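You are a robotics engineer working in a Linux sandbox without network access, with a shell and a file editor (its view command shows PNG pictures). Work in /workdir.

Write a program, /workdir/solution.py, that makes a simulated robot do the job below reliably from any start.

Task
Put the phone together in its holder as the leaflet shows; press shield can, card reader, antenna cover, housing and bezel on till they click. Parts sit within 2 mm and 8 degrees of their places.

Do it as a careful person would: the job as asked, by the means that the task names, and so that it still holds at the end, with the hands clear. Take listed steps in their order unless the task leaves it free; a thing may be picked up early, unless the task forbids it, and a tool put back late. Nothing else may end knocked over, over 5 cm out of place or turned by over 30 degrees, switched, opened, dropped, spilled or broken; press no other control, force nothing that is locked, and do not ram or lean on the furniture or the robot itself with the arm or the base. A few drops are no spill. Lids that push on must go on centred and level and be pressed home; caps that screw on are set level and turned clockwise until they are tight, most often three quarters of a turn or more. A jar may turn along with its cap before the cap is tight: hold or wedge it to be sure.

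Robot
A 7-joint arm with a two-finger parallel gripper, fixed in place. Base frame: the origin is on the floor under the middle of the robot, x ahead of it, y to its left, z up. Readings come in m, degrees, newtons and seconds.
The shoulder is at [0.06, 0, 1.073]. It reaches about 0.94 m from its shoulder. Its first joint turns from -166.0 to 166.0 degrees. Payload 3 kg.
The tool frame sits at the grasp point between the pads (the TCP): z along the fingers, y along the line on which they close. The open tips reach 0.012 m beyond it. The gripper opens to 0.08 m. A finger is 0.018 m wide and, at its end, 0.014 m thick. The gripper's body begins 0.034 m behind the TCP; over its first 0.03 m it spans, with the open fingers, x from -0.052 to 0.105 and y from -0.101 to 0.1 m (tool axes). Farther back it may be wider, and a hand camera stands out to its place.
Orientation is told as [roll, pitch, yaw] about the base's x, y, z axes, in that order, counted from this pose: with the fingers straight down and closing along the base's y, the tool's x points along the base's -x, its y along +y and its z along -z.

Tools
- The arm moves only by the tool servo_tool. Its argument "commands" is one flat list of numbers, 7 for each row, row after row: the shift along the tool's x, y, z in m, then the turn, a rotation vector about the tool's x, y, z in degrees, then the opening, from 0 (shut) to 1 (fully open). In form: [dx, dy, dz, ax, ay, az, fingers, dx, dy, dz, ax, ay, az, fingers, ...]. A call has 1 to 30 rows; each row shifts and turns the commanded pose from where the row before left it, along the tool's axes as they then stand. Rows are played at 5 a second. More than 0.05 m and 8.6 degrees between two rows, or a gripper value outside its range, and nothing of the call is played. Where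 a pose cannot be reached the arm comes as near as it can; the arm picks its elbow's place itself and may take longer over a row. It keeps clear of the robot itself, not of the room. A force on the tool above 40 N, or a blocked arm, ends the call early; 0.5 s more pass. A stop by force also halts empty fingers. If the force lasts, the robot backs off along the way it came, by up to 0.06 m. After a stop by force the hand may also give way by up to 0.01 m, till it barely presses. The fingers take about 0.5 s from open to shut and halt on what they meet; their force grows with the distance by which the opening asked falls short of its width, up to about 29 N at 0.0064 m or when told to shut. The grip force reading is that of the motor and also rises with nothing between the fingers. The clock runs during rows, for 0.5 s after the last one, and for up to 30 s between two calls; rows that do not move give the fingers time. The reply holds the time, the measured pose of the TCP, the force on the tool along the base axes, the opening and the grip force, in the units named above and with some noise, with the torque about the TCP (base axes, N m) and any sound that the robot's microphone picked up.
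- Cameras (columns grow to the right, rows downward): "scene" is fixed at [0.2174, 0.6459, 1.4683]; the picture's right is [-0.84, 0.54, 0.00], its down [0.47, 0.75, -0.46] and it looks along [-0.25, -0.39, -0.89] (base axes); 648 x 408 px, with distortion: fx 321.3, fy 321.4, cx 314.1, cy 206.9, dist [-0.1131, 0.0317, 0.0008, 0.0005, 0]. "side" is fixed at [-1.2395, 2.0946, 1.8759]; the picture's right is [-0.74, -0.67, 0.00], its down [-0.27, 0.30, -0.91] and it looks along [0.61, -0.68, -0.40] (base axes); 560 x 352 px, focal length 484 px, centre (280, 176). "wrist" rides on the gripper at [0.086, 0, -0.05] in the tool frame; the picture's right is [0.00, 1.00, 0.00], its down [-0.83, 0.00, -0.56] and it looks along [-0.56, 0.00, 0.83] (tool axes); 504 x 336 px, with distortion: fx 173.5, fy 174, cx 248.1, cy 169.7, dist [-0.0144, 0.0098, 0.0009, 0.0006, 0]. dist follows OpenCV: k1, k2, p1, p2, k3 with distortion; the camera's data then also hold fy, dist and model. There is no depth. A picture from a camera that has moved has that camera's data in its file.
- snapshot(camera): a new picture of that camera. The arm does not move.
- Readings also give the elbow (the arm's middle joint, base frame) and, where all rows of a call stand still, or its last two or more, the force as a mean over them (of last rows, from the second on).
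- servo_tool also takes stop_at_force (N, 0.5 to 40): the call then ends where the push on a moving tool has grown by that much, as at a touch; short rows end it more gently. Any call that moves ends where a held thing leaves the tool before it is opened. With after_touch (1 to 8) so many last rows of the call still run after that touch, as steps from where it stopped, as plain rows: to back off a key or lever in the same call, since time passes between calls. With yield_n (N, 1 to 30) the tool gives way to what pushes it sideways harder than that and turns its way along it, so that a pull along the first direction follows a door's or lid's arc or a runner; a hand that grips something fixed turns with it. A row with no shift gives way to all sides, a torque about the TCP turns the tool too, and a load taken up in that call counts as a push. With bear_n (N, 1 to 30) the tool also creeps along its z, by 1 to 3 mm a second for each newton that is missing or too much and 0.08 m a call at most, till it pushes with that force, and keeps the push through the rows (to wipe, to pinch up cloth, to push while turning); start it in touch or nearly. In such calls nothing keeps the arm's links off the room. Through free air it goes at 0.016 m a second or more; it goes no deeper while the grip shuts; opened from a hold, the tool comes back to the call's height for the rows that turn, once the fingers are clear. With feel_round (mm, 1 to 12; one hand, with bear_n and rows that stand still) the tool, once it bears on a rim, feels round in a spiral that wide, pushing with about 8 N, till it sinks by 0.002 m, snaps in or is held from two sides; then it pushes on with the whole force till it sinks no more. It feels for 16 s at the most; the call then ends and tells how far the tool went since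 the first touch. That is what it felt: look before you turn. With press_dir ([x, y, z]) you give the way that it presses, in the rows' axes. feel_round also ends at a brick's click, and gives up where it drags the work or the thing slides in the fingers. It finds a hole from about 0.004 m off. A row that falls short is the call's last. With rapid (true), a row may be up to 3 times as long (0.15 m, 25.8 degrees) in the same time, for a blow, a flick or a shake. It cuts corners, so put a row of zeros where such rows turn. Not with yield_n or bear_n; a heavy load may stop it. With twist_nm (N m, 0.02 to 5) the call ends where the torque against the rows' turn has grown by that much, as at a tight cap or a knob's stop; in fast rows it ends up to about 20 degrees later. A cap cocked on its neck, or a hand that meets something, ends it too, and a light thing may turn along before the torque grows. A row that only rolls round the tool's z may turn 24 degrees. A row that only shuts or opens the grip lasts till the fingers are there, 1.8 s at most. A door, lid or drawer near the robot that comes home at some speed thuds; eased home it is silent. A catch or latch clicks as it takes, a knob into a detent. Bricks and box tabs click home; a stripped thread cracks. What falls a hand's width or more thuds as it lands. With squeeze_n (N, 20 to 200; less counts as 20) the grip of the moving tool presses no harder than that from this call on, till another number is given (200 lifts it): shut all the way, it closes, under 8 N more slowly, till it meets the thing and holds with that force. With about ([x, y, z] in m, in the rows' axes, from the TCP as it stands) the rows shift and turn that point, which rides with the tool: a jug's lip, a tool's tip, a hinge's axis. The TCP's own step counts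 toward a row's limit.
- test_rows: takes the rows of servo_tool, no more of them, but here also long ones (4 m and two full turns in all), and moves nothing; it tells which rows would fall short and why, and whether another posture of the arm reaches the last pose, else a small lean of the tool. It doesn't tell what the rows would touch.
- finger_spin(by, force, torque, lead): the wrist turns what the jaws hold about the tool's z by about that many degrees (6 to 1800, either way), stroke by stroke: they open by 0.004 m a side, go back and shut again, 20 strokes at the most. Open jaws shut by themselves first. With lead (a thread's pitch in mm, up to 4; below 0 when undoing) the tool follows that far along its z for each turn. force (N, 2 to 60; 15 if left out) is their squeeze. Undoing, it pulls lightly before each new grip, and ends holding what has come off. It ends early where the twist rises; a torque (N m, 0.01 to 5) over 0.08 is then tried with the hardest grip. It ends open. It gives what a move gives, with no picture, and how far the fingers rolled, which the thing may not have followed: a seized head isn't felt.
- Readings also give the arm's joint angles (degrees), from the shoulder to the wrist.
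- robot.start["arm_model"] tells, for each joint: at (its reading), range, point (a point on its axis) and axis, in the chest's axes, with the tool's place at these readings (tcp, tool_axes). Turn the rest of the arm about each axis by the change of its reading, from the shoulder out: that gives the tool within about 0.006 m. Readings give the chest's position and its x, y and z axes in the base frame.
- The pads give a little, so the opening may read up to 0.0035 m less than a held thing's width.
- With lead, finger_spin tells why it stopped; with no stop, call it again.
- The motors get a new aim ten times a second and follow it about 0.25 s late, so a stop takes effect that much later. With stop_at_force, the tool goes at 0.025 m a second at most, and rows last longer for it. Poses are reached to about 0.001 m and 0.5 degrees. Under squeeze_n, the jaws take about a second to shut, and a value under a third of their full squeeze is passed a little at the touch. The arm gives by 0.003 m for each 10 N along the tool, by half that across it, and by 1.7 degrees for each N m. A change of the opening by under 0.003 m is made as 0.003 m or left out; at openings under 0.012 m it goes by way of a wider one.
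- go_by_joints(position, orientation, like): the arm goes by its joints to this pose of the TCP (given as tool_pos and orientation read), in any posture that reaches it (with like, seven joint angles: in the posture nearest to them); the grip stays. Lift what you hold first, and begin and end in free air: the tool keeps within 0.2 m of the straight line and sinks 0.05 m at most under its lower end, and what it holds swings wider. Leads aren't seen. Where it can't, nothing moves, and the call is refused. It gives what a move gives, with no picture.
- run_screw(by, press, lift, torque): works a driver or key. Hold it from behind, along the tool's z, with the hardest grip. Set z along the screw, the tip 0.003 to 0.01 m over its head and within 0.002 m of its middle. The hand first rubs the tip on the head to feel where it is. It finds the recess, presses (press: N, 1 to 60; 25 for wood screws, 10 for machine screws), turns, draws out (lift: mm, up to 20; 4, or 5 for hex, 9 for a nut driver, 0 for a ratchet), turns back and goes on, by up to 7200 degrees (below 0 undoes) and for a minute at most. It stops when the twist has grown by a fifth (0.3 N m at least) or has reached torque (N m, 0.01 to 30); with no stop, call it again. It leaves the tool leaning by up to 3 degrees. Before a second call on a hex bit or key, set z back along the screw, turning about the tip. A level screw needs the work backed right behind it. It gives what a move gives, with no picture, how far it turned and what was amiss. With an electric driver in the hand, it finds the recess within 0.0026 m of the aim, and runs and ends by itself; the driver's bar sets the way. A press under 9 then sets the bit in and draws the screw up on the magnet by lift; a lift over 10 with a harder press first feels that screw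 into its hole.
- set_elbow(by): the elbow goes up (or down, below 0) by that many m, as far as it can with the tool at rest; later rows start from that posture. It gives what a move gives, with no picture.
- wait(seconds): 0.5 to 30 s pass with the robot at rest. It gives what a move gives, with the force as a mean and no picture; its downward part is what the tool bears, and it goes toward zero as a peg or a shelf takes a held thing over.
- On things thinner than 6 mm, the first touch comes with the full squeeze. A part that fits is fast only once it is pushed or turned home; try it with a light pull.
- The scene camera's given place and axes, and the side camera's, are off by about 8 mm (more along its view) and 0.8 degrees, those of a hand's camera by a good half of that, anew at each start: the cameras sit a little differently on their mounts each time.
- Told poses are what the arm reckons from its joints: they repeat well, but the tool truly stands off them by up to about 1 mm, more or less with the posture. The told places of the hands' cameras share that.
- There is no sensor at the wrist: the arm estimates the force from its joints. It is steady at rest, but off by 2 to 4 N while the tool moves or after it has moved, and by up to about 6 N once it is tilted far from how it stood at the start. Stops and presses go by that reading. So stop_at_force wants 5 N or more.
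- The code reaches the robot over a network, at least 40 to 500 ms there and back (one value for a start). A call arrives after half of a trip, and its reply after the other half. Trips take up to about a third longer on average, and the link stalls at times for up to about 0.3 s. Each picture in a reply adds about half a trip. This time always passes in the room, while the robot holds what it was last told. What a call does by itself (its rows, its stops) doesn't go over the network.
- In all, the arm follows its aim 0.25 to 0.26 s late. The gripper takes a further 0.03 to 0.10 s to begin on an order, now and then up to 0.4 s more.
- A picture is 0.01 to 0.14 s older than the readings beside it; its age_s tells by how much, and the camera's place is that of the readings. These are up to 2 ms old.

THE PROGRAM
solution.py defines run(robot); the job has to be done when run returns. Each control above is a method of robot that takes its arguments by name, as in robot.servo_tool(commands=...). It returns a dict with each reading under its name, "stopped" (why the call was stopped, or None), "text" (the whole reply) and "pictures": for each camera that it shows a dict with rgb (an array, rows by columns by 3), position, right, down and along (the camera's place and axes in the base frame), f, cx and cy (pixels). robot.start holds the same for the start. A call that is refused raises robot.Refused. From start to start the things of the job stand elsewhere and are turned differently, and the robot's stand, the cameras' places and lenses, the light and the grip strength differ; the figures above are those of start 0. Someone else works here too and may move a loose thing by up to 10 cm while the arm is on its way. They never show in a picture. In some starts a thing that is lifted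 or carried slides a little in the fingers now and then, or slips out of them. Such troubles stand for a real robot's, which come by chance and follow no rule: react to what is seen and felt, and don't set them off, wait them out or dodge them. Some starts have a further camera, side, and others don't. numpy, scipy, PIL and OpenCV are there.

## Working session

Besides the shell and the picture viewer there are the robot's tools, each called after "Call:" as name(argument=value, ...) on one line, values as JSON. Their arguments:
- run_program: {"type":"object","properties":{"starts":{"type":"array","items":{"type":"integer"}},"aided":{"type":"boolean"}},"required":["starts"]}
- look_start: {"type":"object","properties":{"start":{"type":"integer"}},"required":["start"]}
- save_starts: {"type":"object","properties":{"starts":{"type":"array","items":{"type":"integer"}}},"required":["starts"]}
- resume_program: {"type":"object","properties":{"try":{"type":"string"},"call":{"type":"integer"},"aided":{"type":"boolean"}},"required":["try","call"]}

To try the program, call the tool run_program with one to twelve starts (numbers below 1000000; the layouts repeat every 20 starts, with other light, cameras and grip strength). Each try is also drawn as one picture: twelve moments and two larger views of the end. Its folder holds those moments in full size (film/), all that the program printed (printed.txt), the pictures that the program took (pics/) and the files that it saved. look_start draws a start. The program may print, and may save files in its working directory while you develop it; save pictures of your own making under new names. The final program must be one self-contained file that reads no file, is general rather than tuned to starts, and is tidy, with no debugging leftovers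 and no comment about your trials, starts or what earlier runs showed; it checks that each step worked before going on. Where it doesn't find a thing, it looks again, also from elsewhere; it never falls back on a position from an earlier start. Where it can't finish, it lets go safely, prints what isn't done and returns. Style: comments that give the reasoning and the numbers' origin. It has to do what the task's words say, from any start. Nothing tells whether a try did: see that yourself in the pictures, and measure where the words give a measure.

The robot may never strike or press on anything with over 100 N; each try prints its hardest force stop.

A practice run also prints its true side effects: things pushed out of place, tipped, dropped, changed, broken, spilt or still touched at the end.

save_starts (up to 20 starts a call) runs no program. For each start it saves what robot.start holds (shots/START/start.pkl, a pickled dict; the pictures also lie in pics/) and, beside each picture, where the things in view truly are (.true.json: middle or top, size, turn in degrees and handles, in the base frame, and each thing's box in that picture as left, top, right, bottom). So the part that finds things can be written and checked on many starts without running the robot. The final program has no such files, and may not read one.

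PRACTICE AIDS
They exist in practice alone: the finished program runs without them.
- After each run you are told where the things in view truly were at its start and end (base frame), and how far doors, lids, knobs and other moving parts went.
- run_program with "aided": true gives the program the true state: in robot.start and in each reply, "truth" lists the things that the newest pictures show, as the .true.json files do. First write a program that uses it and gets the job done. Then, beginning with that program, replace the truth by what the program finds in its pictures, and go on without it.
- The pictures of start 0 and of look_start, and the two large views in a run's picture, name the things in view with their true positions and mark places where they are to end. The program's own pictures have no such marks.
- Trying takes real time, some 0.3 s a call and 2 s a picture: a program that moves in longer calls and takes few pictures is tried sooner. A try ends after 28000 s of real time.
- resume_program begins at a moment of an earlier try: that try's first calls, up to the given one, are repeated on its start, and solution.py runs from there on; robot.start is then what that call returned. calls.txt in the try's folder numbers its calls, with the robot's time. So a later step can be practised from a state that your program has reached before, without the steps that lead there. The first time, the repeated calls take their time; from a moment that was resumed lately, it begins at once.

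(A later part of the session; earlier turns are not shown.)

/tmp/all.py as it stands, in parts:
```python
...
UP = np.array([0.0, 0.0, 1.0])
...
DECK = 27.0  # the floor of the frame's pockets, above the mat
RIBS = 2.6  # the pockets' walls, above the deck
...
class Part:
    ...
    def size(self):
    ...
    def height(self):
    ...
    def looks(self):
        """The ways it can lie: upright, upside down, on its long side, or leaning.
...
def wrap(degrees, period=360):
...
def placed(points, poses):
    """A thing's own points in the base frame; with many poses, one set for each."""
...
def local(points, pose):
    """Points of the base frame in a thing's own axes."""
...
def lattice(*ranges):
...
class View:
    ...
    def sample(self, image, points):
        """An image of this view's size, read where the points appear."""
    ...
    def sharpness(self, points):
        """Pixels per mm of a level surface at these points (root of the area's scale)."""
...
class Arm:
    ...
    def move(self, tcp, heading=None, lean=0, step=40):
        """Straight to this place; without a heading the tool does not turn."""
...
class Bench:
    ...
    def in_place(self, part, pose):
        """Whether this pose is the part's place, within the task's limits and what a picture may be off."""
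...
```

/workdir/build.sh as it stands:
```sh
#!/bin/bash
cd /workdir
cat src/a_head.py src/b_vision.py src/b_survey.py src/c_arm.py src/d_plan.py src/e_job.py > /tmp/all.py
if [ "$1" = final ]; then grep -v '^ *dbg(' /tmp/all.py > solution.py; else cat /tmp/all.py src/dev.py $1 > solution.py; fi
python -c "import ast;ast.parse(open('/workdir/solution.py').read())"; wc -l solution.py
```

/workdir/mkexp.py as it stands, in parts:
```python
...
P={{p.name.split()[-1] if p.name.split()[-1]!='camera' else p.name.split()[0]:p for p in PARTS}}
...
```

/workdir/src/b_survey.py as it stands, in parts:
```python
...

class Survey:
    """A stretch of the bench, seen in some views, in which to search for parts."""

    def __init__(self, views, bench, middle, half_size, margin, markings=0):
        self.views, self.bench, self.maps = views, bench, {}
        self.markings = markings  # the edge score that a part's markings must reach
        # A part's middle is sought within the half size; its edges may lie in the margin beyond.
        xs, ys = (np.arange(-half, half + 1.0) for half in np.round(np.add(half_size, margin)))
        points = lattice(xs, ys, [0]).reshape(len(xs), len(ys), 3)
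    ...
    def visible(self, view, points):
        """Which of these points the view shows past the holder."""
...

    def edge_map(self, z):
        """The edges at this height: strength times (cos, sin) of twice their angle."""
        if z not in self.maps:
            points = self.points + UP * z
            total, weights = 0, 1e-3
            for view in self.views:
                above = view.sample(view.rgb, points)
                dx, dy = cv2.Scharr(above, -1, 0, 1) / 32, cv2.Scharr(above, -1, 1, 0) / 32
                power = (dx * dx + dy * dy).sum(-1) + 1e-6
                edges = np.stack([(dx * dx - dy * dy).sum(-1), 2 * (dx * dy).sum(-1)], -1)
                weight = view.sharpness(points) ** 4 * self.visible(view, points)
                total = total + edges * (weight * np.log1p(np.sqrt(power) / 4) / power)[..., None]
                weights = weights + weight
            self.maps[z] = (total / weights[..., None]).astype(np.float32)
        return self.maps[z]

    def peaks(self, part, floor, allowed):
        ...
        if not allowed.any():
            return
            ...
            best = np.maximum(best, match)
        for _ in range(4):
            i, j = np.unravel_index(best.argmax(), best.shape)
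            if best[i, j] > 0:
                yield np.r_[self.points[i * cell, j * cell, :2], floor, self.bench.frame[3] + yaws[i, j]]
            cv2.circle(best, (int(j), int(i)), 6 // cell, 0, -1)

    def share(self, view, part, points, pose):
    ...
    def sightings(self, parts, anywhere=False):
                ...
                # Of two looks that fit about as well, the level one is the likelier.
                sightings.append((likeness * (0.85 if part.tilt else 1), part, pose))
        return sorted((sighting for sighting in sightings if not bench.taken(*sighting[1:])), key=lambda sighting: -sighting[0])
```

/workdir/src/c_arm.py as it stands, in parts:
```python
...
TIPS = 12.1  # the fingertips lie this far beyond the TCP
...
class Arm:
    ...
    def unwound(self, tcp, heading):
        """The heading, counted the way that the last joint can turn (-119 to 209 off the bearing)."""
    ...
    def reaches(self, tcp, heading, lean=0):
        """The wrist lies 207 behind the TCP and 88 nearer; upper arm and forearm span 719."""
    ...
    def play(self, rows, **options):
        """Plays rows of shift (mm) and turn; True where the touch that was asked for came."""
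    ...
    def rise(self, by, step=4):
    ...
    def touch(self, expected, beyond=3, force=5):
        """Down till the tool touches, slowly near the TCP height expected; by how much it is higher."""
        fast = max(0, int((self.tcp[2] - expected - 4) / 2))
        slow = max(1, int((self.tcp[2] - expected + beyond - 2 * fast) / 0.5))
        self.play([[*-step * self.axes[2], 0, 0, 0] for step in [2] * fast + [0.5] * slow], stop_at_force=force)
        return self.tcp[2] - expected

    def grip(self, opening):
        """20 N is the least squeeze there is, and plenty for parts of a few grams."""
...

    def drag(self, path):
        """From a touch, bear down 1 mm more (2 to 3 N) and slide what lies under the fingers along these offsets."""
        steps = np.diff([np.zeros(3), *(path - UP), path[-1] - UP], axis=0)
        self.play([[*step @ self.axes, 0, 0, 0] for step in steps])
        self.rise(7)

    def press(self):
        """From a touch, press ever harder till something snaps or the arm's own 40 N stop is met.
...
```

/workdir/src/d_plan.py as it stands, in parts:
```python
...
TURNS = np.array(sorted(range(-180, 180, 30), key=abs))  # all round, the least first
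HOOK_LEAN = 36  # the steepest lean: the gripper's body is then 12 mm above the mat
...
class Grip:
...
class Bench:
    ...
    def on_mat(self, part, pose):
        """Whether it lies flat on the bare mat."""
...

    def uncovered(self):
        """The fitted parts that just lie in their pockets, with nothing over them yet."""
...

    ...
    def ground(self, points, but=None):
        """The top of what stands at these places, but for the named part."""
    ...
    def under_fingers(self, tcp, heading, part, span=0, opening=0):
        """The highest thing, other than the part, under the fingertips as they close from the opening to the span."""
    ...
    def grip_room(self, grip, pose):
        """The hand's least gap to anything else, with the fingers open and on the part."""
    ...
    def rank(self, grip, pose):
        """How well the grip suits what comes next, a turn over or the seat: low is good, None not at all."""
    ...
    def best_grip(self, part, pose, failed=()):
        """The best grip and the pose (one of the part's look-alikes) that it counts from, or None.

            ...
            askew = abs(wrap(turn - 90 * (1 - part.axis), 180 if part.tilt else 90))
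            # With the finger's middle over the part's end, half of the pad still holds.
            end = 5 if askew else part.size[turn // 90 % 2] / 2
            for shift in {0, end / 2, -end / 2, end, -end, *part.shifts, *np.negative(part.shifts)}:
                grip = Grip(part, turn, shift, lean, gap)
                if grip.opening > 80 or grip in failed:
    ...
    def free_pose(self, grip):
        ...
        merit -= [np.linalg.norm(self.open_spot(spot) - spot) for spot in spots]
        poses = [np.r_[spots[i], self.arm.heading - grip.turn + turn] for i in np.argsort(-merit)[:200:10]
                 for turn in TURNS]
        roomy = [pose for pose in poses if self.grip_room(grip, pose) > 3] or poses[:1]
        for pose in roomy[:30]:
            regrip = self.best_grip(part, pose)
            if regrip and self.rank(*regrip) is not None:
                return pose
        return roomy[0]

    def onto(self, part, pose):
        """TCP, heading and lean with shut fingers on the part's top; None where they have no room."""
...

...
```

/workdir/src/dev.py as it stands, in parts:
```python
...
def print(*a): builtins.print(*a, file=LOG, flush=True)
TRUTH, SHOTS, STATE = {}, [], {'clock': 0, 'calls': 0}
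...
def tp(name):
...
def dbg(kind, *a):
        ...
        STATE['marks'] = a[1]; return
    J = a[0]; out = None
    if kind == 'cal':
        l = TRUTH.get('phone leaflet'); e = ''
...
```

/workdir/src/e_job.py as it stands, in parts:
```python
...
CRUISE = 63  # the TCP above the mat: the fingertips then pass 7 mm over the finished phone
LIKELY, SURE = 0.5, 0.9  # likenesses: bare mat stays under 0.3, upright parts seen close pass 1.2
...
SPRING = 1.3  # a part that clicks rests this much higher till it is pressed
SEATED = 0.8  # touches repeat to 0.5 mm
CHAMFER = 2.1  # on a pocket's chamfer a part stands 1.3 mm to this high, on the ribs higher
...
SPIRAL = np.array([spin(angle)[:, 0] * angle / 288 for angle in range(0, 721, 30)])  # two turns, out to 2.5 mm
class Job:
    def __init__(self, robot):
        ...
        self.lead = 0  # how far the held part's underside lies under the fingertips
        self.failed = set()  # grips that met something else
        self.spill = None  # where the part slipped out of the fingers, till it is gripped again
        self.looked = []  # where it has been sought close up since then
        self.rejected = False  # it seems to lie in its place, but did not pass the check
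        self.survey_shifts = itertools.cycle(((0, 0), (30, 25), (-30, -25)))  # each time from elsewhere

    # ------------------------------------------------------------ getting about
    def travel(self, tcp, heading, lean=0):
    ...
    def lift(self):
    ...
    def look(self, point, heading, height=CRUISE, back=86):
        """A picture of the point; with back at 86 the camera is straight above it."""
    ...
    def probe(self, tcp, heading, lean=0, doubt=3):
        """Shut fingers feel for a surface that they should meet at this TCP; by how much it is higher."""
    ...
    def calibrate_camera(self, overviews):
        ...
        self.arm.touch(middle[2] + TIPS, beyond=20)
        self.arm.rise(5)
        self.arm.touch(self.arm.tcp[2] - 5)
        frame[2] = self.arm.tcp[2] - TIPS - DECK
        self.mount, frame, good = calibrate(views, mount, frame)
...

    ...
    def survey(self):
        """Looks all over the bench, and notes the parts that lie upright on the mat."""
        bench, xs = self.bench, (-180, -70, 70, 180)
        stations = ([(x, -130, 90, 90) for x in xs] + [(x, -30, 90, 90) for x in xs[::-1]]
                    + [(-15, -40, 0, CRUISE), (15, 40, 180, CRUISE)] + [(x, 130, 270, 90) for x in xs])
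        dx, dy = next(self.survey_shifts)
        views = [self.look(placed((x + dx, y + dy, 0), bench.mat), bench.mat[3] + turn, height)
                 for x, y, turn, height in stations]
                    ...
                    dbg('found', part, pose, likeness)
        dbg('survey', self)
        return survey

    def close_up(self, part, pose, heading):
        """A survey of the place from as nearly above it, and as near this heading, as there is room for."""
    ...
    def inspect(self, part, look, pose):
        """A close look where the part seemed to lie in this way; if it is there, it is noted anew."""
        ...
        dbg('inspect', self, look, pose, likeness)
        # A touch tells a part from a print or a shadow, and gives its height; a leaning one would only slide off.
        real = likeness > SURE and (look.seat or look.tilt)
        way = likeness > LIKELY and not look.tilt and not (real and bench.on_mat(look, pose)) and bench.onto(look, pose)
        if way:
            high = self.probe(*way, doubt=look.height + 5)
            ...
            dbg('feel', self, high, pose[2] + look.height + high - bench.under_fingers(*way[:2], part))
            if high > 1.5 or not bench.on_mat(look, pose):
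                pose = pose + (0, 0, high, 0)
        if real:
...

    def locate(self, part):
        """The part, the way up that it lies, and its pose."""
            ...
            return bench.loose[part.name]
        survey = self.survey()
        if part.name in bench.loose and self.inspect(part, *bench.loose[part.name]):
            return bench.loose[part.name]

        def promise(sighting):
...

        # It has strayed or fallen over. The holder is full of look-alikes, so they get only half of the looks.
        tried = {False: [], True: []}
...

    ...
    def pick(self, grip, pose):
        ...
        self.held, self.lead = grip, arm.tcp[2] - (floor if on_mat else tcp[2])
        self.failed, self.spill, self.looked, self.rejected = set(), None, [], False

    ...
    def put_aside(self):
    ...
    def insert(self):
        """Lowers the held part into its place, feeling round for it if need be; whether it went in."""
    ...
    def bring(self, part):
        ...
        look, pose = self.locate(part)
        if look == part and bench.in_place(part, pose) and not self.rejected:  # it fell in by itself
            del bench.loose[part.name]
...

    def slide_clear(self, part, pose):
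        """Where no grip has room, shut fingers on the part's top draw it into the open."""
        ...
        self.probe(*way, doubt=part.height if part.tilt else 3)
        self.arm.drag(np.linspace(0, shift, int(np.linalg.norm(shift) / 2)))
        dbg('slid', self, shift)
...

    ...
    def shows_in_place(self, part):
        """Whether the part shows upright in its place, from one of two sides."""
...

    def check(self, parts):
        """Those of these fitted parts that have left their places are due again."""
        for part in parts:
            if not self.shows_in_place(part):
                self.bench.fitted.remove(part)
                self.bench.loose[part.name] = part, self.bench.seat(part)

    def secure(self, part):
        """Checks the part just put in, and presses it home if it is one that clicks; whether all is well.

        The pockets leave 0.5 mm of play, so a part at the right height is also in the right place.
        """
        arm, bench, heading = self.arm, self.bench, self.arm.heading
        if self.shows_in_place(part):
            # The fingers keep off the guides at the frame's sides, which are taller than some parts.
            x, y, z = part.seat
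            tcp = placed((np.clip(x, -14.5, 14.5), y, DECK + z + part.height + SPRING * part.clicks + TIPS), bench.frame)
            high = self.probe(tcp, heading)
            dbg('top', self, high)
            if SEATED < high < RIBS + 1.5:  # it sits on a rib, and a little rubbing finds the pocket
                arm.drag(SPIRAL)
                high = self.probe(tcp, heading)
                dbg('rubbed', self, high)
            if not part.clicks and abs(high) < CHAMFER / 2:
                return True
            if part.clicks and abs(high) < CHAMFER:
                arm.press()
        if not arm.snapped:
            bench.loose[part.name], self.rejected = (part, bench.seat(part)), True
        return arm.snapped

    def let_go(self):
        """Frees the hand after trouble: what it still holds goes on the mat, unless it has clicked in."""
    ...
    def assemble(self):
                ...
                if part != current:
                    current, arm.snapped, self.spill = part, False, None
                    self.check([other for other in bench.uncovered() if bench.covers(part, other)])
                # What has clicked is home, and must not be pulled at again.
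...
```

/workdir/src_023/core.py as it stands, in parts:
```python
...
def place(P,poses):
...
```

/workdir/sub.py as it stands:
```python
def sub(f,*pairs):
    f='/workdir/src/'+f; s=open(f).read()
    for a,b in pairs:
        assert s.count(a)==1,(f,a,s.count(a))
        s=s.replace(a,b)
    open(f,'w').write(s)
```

```bash
cd /workdir; cp -r src src_024; cat > /tmp/p.py <<'E'
import sys; sys.path.insert(0,'/workdir')
from sub import sub
sub('b_survey.py',
('''class Survey:
''','''def summits(values, count, spacing, least):
    """The places of an image's highest values, this far apart at least."""
    for _ in range(count):
        i, j = np.unravel_index(values.argmax(), values.shape)
        if values[i, j] > least:
            yield i, j
        cv2.circle(values, (int(j), int(i)), int(spacing), 0, -1)


class Survey:
'''),
('''    def edge_map(self, z):
        """The edges at this height: strength times (cos, sin) of twice their angle."""
        if z not in self.maps:
            points = self.points + UP * z
            total, weights = 0, 1e-3
            for view in self.views:
                above = view.sample(view.rgb, points)
                dx, dy = cv2.Scharr(above, -1, 0, 1) / 32, cv2.Scharr(above, -1, 1, 0) / 32
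                power = (dx * dx + dy * dy).sum(-1) + 1e-6
                edges = np.stack([(dx * dx - dy * dy).sum(-1), 2 * (dx * dy).sum(-1)], -1)
                weight = view.sharpness(points) ** 4 * self.visible(view, points)
                total = total + edges * (weight * np.log1p(np.sqrt(power) / 4) / power)[..., None]
                weights = weights + weight
            self.maps[z] = (total / weights[..., None]).astype(np.float32)
        return self.maps[z]
''','''    def blend(self, images, points):
        """The mean of one image of these points from each view; the nearest view has most of the say."""
        total, weights = 0, 1e-3
        for view, image in zip(self.views, images):
            weight = (view.sharpness(points) ** 4 * self.visible(view, points))[..., None]
            total, weights = total + image * weight, weights + weight
        return np.float32(total / weights)

    def edge_map(self, z):
        """The edges at this height: strength times (cos, sin) of twice their angle."""
        def edges(above):
            dx, dy = cv2.Scharr(above, -1, 0, 1) / 32, cv2.Scharr(above, -1, 1, 0) / 32
            power = (dx * dx + dy * dy).sum(-1, keepdims=True) + 1e-6
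            return np.dstack([(dx * dx - dy * dy).sum(-1), 2 * (dx * dy).sum(-1)]) * np.log1p(power ** 0.5 / 4) / power

        if z not in self.maps:
            points = self.points + UP * z
            self.maps[z] = self.blend((edges(view.sample(view.rgb, points)) for view in self.views), points)
        return self.maps[z]

    def changes(self, earlier, known, part):
        """Where this part may have come to lie since earlier views from the same places, but for the known parts."""
        def change(views):
            ratio = np.log(np.divide(*(view.sample(view.rgb, points).clip(0) + 12 for view in views)))
            # What is about a part's size counts, not the grain nor the arm's soft shadow.
            return np.abs(cv2.blur(ratio, (3, 3)) - cv2.blur(ratio, (31, 31))).max(-1, keepdims=True).clip(0, 0.3)

        points = self.points + UP * self.bench.ground(self.points)[..., None]
        # A part changes the brightness by a fifth or more; unmoved edges leave half of that.
        changed = (self.blend(map(change, zip(self.views, earlier)), points)[..., 0] > 0.2) & self.inside
        for other, pose in known:
            changed &= (np.abs(local(points, pose)[..., :2]) > other.size / 2 + 4).any(-1)
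        share = cv2.GaussianBlur(np.float32(changed), (0, 0), part.radius / 2)
        return [np.r_[points[place], self.bench.frame[3]] for place in summits(share, 2, part.radius + 6, 0.3)]
'''),
('''        for _ in range(4):
            i, j = np.unravel_index(best.argmax(), best.shape)
            if best[i, j] > 0:
                yield np.r_[self.points[i * cell, j * cell, :2], floor, self.bench.frame[3] + yaws[i, j]]
            cv2.circle(best, (int(j), int(i)), 6 // cell, 0, -1)
''','''        for i, j in summits(best, 4, 6 / cell, 0):
            yield np.r_[self.points[i * cell, j * cell, :2], floor, self.bench.frame[3] + yaws[i, j]]
'''),
('(0.85 if part.tilt else 1)','(0.75 if part.tilt else 1)'),
)
sub('c_arm.py',
('''        fast = max(0, int((self.tcp[2] - expected - 4) / 2))
        slow = max(1, int((self.tcp[2] - expected + beyond - 2 * fast) / 0.5))
        self.play([[*-step * self.axes[2], 0, 0, 0] for step in [2] * fast + [0.5] * slow], stop_at_force=force)
        return self.tcp[2] - expected
''','''        high = np.inf
        for _ in range(4):
            if high < np.inf:
                self.rise(4)
            fast = max(0, int((self.tcp[2] - expected - 4) / 2))
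            slow = max(1, int((self.tcp[2] - expected + beyond - 2 * fast) / 0.5))
            self.play([[*-step * self.axes[2], 0, 0, 0] for step in [2] * fast + [0.5] * slow], stop_at_force=force)
            high, before = self.tcp[2] - expected, high
            dbg('touch', high, before)
            # The force reading can jump by 4 N as the arm sets off, so an early stop counts only if it repeats.
            if high < RIBS + 0.6 or abs(high - before) < 1:
                break
        return high
'''),
('''        """From a touch, bear down 1 mm more (2 to 3 N) and slide what lies under the fingers along these offsets."""
        steps = np.diff([np.zeros(3), *(path - UP), path[-1] - UP], axis=0)
        self.play([[*step @ self.axes, 0, 0, 0] for step in steps])
''','''        """From a touch, bear down 1 mm more (2 to 3 N) and slide what lies under the fingers along these offsets."""
        steps = np.diff([np.zeros(3), *(path - UP), path[-1] - UP], axis=0)
        self.play([[*step @ self.axes, 0, 0, 0] for step in steps], **options)
'''),
('def drag(self, path):','def drag(self, path, **options):'),
)
sub('d_plan.py',
('''    def uncovered(self):''','''    def known(self):
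        """All parts whose whereabouts are known, with their poses."""
        return [*self.loose.values(), *((part, self.seat(part)) for part in self.fitted)]

    def uncovered(self):'''),
('''            # With the finger's middle over the part's end, half of the pad still holds.
            end = 5 if askew else part.size[turn // 90 % 2] / 2
            for shift in {0, end / 2, -end / 2, end, -end, *part.shifts, *np.negative(part.shifts)}:
''','''            # With the finger's middle over the part's end, half of the pad still holds; 4 mm of it will do at a pinch.
            end = 5 if askew else part.size[turn // 90 % 2] / 2
            shifts = (0, end / 2, end, *part.shifts) + (() if askew or lean else (end + 2.5, end + 5))
            for shift in {*shifts, *np.negative(shifts)}:
'''),
('''        poses = [np.r_[spots[i], self.arm.heading - grip.turn + turn] for i in np.argsort(-merit)[:200:10]
                 for turn in TURNS]
        roomy = [pose for pose in poses if self.grip_room(grip, pose) > 3] or poses[:1]
        for pose in roomy[:30]:
            regrip = self.best_grip(part, pose)
            if regrip and self.rank(*regrip) is not None:
                return pose
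        return roomy[0]
''','''        poses = [np.r_[spots[i], self.arm.heading - grip.turn + turn] for i in np.argsort(-merit)[::5] for turn in TURNS]
        regrips = [Grip(part, turn, shift, 0 if part.seat else HOOK_LEAN, 4)
                   for turn in range(0, 360, 90) for shift in {part.shifts[0], -part.shifts[0]}]

        def suits(pose):
            return any(self.rank(regrip, pose) is not None and self.grip_room(regrip, pose) > 3.5 for regrip in regrips)

        roomy = (pose for pose in poses if self.grip_room(grip, pose) > 3)
        first = next(roomy, poses[0])
        return next(filter(suits, itertools.chain([first], roomy)), first)
'''),
('''    def onto(self, part, pose):''','''    def over_seat(self, part):
        """TCP and heading with shut fingers on the seated part, as far as can be off anything taller beside it."""
        seat, arm = self.seat(part), self.arm
        heading = min(seat[3] + 90 * (1 - part.axis) + np.array([0, 180]),
                      key=lambda heading: (not arm.reaches(seat[:3], heading), abs(arm.unwound(seat, heading) - arm.heading)))
        spots = placed(sorted(lattice(*[(0, 4, -4)] * 2, [part.height + SPRING * part.clicks]), key=np.linalg.norm), seat)
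        tops = [max(spot[2], self.under_fingers(spot, heading, part)) for spot in spots]
        return np.r_[spots[np.round(tops, 1).argmin(), :2], min(tops) + TIPS], heading

    def onto(self, part, pose):'''),
)
sub('e_job.py',
('''        self.survey_shifts = itertools.cycle(((0, 0), (30, 25), (-30, -25)))  # each time from elsewhere
''','''        self.searches = 0  # surveys since the last grip
        self.earlier = {}  # for each set of stations, its first views and the parts known then
'''),
('''        self.arm.rise(5)
        self.arm.touch(self.arm.tcp[2] - 5)
''','''        self.arm.rise(5)
        self.arm.touch(self.arm.tcp[2] - 5, beyond=20)
'''),
('''        """Looks all over the bench, and notes the parts that lie upright on the mat."""''',
'''        """Looks all over the bench, and notes the parts that lie upright on the mat.

        Gives the survey, the first views from the same places, and the parts known then or now.
        """'''),
('[(-15, -40, 0, CRUISE), (15, 40, 180, CRUISE)]','[(-15, -40, 0, 78), (15, 40, 180, 78)]'),
('''        dx, dy = next(self.survey_shifts)
''','''        dx, dy = ((0, 0), (30, 25), (-30, -25))[self.searches % 3]  # if need be, again from elsewhere
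        self.searches += 1
'''),
('''        dbg('survey', self)
        return survey
''','''        dbg('survey', self)
        earlier, known = self.earlier.setdefault((dx, dy), (views, bench.known()))
        return survey, earlier, known + bench.known()
'''),
('''        # A touch tells a part from a print or a shadow, and gives its height; a leaning one would only slide off.
        real = likeness > SURE and (look.seat or look.tilt)
        way = likeness > LIKELY and not look.tilt and not (real and bench.on_mat(look, pose)) and bench.onto(look, pose)
''','''        # A touch tells a part from a print or a shadow, and gives its height. There is no call for it
        # where the part lies as expected, and one that plainly leans would only slide off.
        real = likeness > SURE and (look.seat or look.tilt)
        spared = real and (look.tilt or (bench.on_mat(look, pose) and not self.searches))
        way = likeness > LIKELY and not spared and bench.onto(look, pose)
'''),
('''            if high > 1.5 or not bench.on_mat(look, pose):
''','''            if not look.tilt and (high > 1.5 or not bench.on_mat(look, pose)):
'''),
('''        survey = self.survey()
        if part.name in bench.loose and self.inspect(part, *bench.loose[part.name]):
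            return bench.loose[part.name]
''','''        survey, earlier, known = self.survey()
        if part.name in bench.loose and self.inspect(part, *bench.loose[part.name]):
            return bench.loose[part.name]
        for pose in survey.changes(earlier, known, part):
            dbg('try', self, part, pose, -1)
            if self.inspect(part, part, pose):
                return bench.loose[part.name]
'''),
('''        # It has strayed or fallen over. The holder is full of look-alikes, so they get only half of the looks.''',
'''        # It may lie where another part lay or lies. The holder is full of look-alikes, so they get only half of the looks.'''),
('''        self.failed, self.spill, self.looked, self.rejected = set(), None, [], False''',
'''        self.failed, self.spill, self.looked, self.searches, self.rejected = set(), None, [], 0, False'''),
('''        self.arm.drag(np.linspace(0, shift, int(np.linalg.norm(shift) / 2)))''',
'''        # 6 N are more than the force reading may be off, so the fingers follow a part that slides down an edge.
        self.arm.drag(np.linspace(0, shift, int(np.linalg.norm(shift) / 2)), bear_n=6)'''),
('''    def check(self, parts):
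        """Those of these fitted parts that have left their places are due again."""
        for part in parts:
            if not self.shows_in_place(part):
                self.bench.fitted.remove(part)
                self.bench.loose[part.name] = part, self.bench.seat(part)

    def secure(self, part):
        """Checks the part just put in, and presses it home if it is one that clicks; whether all is well.

        The pockets leave 0.5 mm of play, so a part at the right height is also in the right place.
        """
        arm, bench, heading = self.arm, self.bench, self.arm.heading
        if self.shows_in_place(part):
            # The fingers keep off the guides at the frame's sides, which are taller than some parts.
            x, y, z = part.seat
            tcp = placed((np.clip(x, -14.5, 14.5), y, DECK + z + part.height + SPRING * part.clicks + TIPS), bench.frame)
            high = self.probe(tcp, heading)
            dbg('top', self, high)
            if SEATED < high < RIBS + 1.5:  # it sits on a rib, and a little rubbing finds the pocket
                arm.drag(SPIRAL)
                high = self.probe(tcp, heading)
                dbg('rubbed', self, high)
            if not part.clicks and abs(high) < CHAMFER / 2:
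                return True
            if part.clicks and abs(high) < CHAMFER:
                arm.press()
        if not arm.snapped:
            bench.loose[part.name], self.rejected = (part, bench.seat(part)), True
        return arm.snapped
''','''    def seated(self, part):
        """Whether the part looks and feels to be in its place; if so, the fingers are left on it.

        The pockets leave 0.5 mm of play, so a part at the right height is also in the right place.
        """
        way = self.bench.over_seat(part)
        if not self.shows_in_place(part):
            return False
        high = self.probe(*way)
        dbg('top', self, high)
        if SEATED < high < RIBS + 1.5:  # it sits on a rib, and a little rubbing finds the pocket
            self.arm.drag(SPIRAL)
            high = self.probe(*way)
            dbg('rubbed', self, high)
        return abs(high) < (CHAMFER if part.clicks else CHAMFER / 2)

    def reject(self, part):
        self.bench.loose[part.name] = part, self.bench.seat(part)
        self.rejected.add(part)

    def check(self, parts):
        """Those of these fitted parts that have left their places are due again."""
        for part in parts:
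            if not self.seated(part):
                self.bench.fitted.remove(part)
                self.reject(part)

    def secure(self, part):
        """Checks the part just put in, and presses it home if it is one that clicks; whether all is well."""
        if self.seated(part):
            if not part.clicks:
                return True
            self.arm.press()
        if not self.arm.snapped:
            self.reject(part)
        return self.arm.snapped
'''),
('''        self.rejected = False  # it seems to lie in its place, but did not pass the check''','''        self.rejected = set()  # parts that may seem to lie in their places, but did not pass the check'''),
('''        self.failed, self.spill, self.looked, self.searches, self.rejected = set(), None, [], 0, False''',
'''        self.failed, self.spill, self.looked, self.searches = set(), None, [], 0
        self.rejected.discard(part)'''),
('and not self.rejected:  # it fell','and part not in self.rejected:  # it fell'),
)
sub('dev.py',
("    J = a[0]; out = None\n","    if kind == 'touch':\n        if a[1] < 99 and abs(a[0] - a[1]) >= 1: print('   TOUCH again', round(a[1], 1), round(a[0], 1))\n        return\n    J = a[0]; out = None\n"))
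E
python /tmp/p.py && ./build.sh && cat mkexp.py && ls ex*.py && cat ex6.py
```

```text
1512 solution.py
"""mkexp.py RUN body.py : builds solution.py that restores the calibration of RUN and runs body(J)"""
import sys,pickle,glob,subprocess
d=glob.glob(f'runs/{sys.argv[1]}*')[0]; S,fr,leaf=pickle.load(open(d+'/shots.pkl','rb'))[:3]
st=pickle.load(open('shots/%d/start.pkl'%(int(d.split('start')[1])%20),'rb'))
open('/tmp/exp.py','w').write(open(sys.argv[2]).read()+f'''
P={{p.name.split()[-1] if p.name.split()[-1]!='camera' else p.name.split()[0]:p for p in PARTS}}
def tr(J,*names):
    out=[]
    for n in names:
        p=P[n]; out.append(n+' '+terr(p.name,J.bench.seat(p),p.period))
    return ' | '.join(out)
def _run(robot):
    robot.start=dict(robot.start,arm_model={{'point':{st['arm_model']['point']}}})
    J=Job(robot); STATE['job']=J; J.mount=np.array({S[-1]['mount'].tolist()}); J.bench=Bench(J.arm,np.array({fr.tolist()})); J.bench.leaflet=np.array({leaf.tolist()})
    J.arm.opening=0 if robot.start['finger_force']>10 else J.arm.width
    body(J)
''')
subprocess.run(['./build.sh','/tmp/exp.py'])
ex1.py
ex2.py
ex3.py
ex4.py
ex5.py
ex6.py
def run(robot):
    import json
    A = Arm(robot)
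    T={t['name']:t for t in robot.start['truth']}
    def snap(tag):
        for t in A.snap(tag)['truth']: T[t['name']]=t
        del A.shots[-1]['pic']['rgb']
    c=np.mean([t['centre'] for n,t in T.items() if n!='phone leaflet'],0)
    az=np.degrees(np.arctan2(c[1],c[0]))
    if 'phone frame' not in T:
        A.go([c[0]*.9,c[1]*.9,1.0],Rrpy([0,0,az]),hold=1); snap('first')
    f=T['phone frame']; c=np.array(f['centre']); a=np.radians(f['yaw']); ex=np.array([np.cos(a),np.sin(a),0]); ey=np.array([-np.sin(a),np.cos(a),0])
    y0=f['yaw']+90; cur=[0]
    def view(x,y,h,dy,tag,back=0.086):
        R=Rrpy([0,0,y0+dy]); p=c+ex*x+ey*y-R[:,0]*back; p[2]=0.747+h-0.05
        if abs(dy-cur[0])>170: A.go((A.p+p)/2,Rrpy([0,0,y0+(dy+cur[0])/2]),hold=0)
        cur[0]=dy
        A.go(p,R,hold=2); snap(tag)
    view(0,-0.12,0.28,0,'over')
    view(0,0,0.17,0,'cal',0)
    view(0,-0.01,0.115,0,'cal')
    view(0,0,0.115,-90,'cal',0)
    view(0,-0.01,0.115,-90,'cal')
    for x in(-0.24,-0.12,0,0.12): view(x,-0.07,0.14,-90,'survey')
    view(0,0,0.115,0,'cal',0)
    view(0,0,0.115,90,'cal',0)
    view(0,-0.01,0.115,90,'cal')
    for x in(0.24,0.12,0,-0.12): view(x,0.06,0.14,90,'survey')
    view(0,0,0.115,170,'cal',0)
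    view(0,-0.01,0.115,170,'cal')
    view(0,0,0.115,90,'cal',0.04)
    T0=dict(T)
    for n,t in sorted(T0.items(),key=lambda kv:(np.array(kv[1]['centre'])-c)@ex):
        if n in('work tray','phone leaflet','phone frame'): continue
        q=np.array(T[n]['centre'])-c
        view(q@ex,min(q@ey,0.05),0.112,0 if q@ey<0 else 90,'close '+n)
    A.go([A.p[0],A.p[1],0.95],A.R)
    A.shots.append(T0)
    A.save()
```

```bash
cd /workdir; cat > /tmp/p.py <<'E'
import sys; sys.path.insert(0,'/workdir')
from sub import sub
sub('e_job.py',
('''        self.failed = set()  # grips that met something else
        self.spill = None  # where the part slipped out of the fingers, till it is gripped again
        self.looked = []  # where it has been sought close up since then
        self.rejected = set()  # parts that may seem to lie in their places, but did not pass the check
        self.searches = 0  # surveys since the last grip
        self.earlier = {}  # for each set of stations, its first views and the parts known then
''','''        self.rejected = Counter()  # how often each part has failed the check since it was put in
        self.earlier = {}  # for each set of stations, its first views and the parts known then
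        self.start_afresh()

    def start_afresh(self):
        """Forgets what was learnt while a part was being sought and gripped."""
        self.spill = None  # where it slipped out of the fingers
        self.searches = 0  # how often the bench was surveyed for it
        self.looked = []  # where it was sought close up
        self.failed = set()  # grips that met something else
'''),
('''        self.failed, self.spill, self.looked, self.searches = set(), None, [], 0
        self.rejected.discard(part)''','''        self.rejected[part] = 0
        self.start_afresh()'''),
('self.rejected.add(part)','self.rejected[part] += 1'),
('''        if look == part and bench.in_place(part, pose) and part not in self.rejected:  # it fell in by itself
''','''        # It may have fallen in by itself; and one failed check is no reason yet to pull it out.
        if look == part and bench.in_place(part, pose) and self.rejected[part] < 2:
'''),
('''                    current, arm.snapped, self.spill = part, False, None
''','''                    current, arm.snapped = part, False
                    self.start_afresh()
'''))
E
python /tmp/p.py; cat > x3.py <<'E'
def body(J):
    B,A=J.bench,J.arm
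    J.survey(); J.start_afresh()
    def moved(p,was):
        J.look(was,A.heading); t=tp(p.name); return 'moved',(t-was)[:3],'yaw %.0f'%wrap(t[3]-was[3]),'tilt',TRUTH[p.name]['tilt']
    for n in ('small','board','housing','reader','main'):
        p=P[n]
        try:
            look,pose=J.locate(p); was=tp(p.name)
            J.slide_clear(look,pose); print(n,*moved(p,was))
        except Trouble as e: print(n,e)
    for n,extra in (('earpiece',5),('can',5),('port',2.5),('motor',5)):
        p=P[n]
        try:
            look,pose=J.locate(p); was=tp(p.name)
            gs=[Grip(p,t,s*(p.size[t//90%2]/2+extra),0,4) for t in (0,180,90,270) for s in (1,-1)]
            g=next(g for g in gs if B.grip_room(g,pose)>2)
            J.pick(g,pose); J.lift(); A.move(A.tcp+(20,0,0)); print('w',A.width); J.put_aside(); print(n,*moved(p,B.loose[p.name][1]))
        except Trouble as e: print(n,e); J.let_go()
E
python mkexp.py 020_start14 x3.py
```

```text
1549 solution.py
```

Call:
resume_program(try="020_start14", call=25, aided=true)

```text
start 14: the program ran to its end; ended at 332 s after 129 calls; force stops 0; side effects: none; picture: runs/025_start14/film.png
truly, at the start (base frame, m): main camera middle [0.382, 0.464, 0.751], turned 18.0 degrees; small camera middle [0.429, 0.619, 0.751], turned 57.0 degrees; earpiece middle [0.553, 0.513, 0.75], turned 60.0 degrees; loudspeaker middle [0.296, 0.46, 0.75], turned -115.0 degrees; charging port middle [0.379, 0.662, 0.749], turned 145.0 degrees; haptic motor middle [0.361, 0.374, 0.75], turned -4.0 degrees; main board middle [0.242, 0.648, 0.75], turned -69.0 degrees; pouch battery middle [0.293, 0.69, 0.751], turned -45.0 degrees; shield can middle [0.462, 0.518, 0.749], turned 133.0 degrees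; card reader middle [0.492, 0.563, 0.749], turned -112.0 degrees; antenna cover middle [0.233, 0.508, 0.749], turned -77.0 degrees; back housing middle [0.191, 0.707, 0.754], turned -45.0 degrees; camera bezel middle [0.412, 0.424, 0.75], turned 79.0 degrees
truly, at the end (base frame, m): main camera middle [0.377, 0.46, 0.751], turned 18.0 degrees; small camera middle [0.437, 0.591, 0.751], turned 59.0 degrees; earpiece middle [0.492, 0.457, 0.75], turned 60.0 degrees; loudspeaker middle [0.296, 0.46, 0.75], turned -115.0 degrees; charging port middle [0.379, 0.662, 0.749], turned 145.0 degrees; haptic motor middle [0.361, 0.374, 0.75], turned -4.0 degrees; main board middle [0.241, 0.643, 0.75], turned -69.0 degrees; pouch battery middle [0.293, 0.69, 0.751], turned -45.0 degrees; shield can middle [0.456, 0.491, 0.749], turned 138.0 degrees; card reader middle [0.485, 0.561, 0.749], turned -111.0 degrees; antenna cover middle [0.233, 0.508, 0.749], turned -77.0 degrees; back housing middle [0.189, 0.705, 0.754], turned -45.0 degrees; camera bezel middle [0.412, 0.424, 0.75], turned 79.0 degrees; phone frame middle [0.322, 0.576, 0.774], turned -45.0 degrees; work tray middle [0.322, 0.576, 0.756], turned -45.0 degrees; phone leaflet middle [0.426, 0.823, 0.873], turned -48.0 degrees
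END 117 s real 330.1 s sim 130 calls
```

```bash
cd /workdir; cat runs/025_start14/log.txt | cut -c1-170
```

```text
 108  29 p14 survey missing [] low [('shield can', 0.7)]
 158  37 p15 slid [  9.4 -34.8   0. ]
small moved [  8. -28.   0.] yaw 2 tilt 0
 177  48 p17 slid [ -3.1 -11.6   0. ]
board moved [-1. -5.  0.] yaw 0 tilt 0
 196  58 p19 slid [-8.5 -8.5  0. ]
housing moved [-2. -2.  0.] yaw 0 tilt 0
 219  69 p21 slid [-11.6  -3.1   0. ]
reader moved [-7. -2.  0.] yaw 1 tilt 0
 238  80 p23 slid [-8.5 -8.5  0. ]
main moved [-5. -4.  0.] yaw 0 tilt 0
 259  90 p25 pick EARPIECE like 2.22 t0 s13 l0 g4 None [-0.4 -0.5 -0.6] 0 t0 floor 0.2 [0.5 0.4]
 264  94 p25 grip w 9.2 lead 0.7 [0.2 0. ]
w 9.2
 276 100 p25 aside 0.3
earpiece moved [-0.4  0.1 -0.6] yaw 0 tilt 0
 297 111 p27 pick SHIELD CAN like 1.83 t0 s18.5 l0 g4 None [ 0.6 -0.3 -0.6] -0 t0 floor 0.6 [-0.2  0. ]
 303 115 p27 grip w 18.1 lead 0.7 [-0.3  0. ]
w 18.1
 313 120 p27 aside -0.3
can moved [-1.1  0.3 -0.6] yaw -175 tilt 0
Traceback (most recent call last):
  File "solution.py", line 1511, in run
    try: _run(spy)
         ~~~~^^^^^
  File "solution.py", line 1549, in _run
    body(J)
    ~~~~^^^
  File "solution.py", line 1535, in body
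    g=next(g for g in gs if B.grip_room(g,pose)>2)
StopIteration

FINAL 0 []
```

```bash
cd /workdir; ./build.sh; cat summ.py
```

```text
1518 solution.py
import sys,glob,re
for d in sorted(glob.glob('runs/*')):
    if int(d[5:8])<int(sys.argv[1]) or (len(sys.argv)>2 and int(d[5:8])>int(sys.argv[2])): continue
    print('==',d); cur=''; w=0
    for l in open(d+'/log.txt'):
        l=l.rstrip(); t=l.split(); k=t[3] if len(t)>3 and t[0].isdigit() else None; show=k is None
        num=lambda key:float(re.search(key+r' *(-?[\d.]+)',l).group(1))
        if k=='pick': cur=l[l.index('pick')+5:l.index('like')].lower(); show=abs(num('floor'))>1.1 or num('like')<1.1
        if k=='grip': w=num(' w')
        if k=='hover': show=abs(num(' w')-w)>0.25
        if k=='put': show=num('high')>(2.1 if 'board' in cur else 1.5) or num('high')<-1.3 or '[0. 0.] high' not in l
        if k=='seat': v=[float(x) for x in re.findall(r'-?\d+\.?\d*',l[l.index('seat'):])]; show=max(abs(v[0]),abs(v[1]))>1.2 or abs(v[2])>3 or v[3]<0.9 or v[4]<1.3 or not l.endswith('t0') and 't' in l[-4:]
        if k=='top': v=float(t[4].strip('[]') or t[5].strip('[]')); show=abs(v)>.8
        if k=='pressed': v=re.findall(r'-?\d+\.?\d*',l[l.index('pressed'):]); show=float(v[0])>.7 or float(v[1])!=1
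        if k=='aside': show=abs(float(t[4]))>1.3
        if k in('trouble','inspect','try','feel','turned','rubbed','chaos'): show=True
        if k=='press': show=t[-1]!='True' or float(t[4])>16
        if k=='survey': show='missing [] low []'!=l[l.index('missing'):].strip()
        if k=='cal': l=l[l.index('leaf'):]; show=num('leaf')<.7
        if 'STOP' in l: l=l[:75]
        if show: print('  ',cur[:9] if k not in('pick','cal','survey') else '',re.sub(r'\s+',' ',l.replace('np.float64','').replace('array',''))[:200])
```

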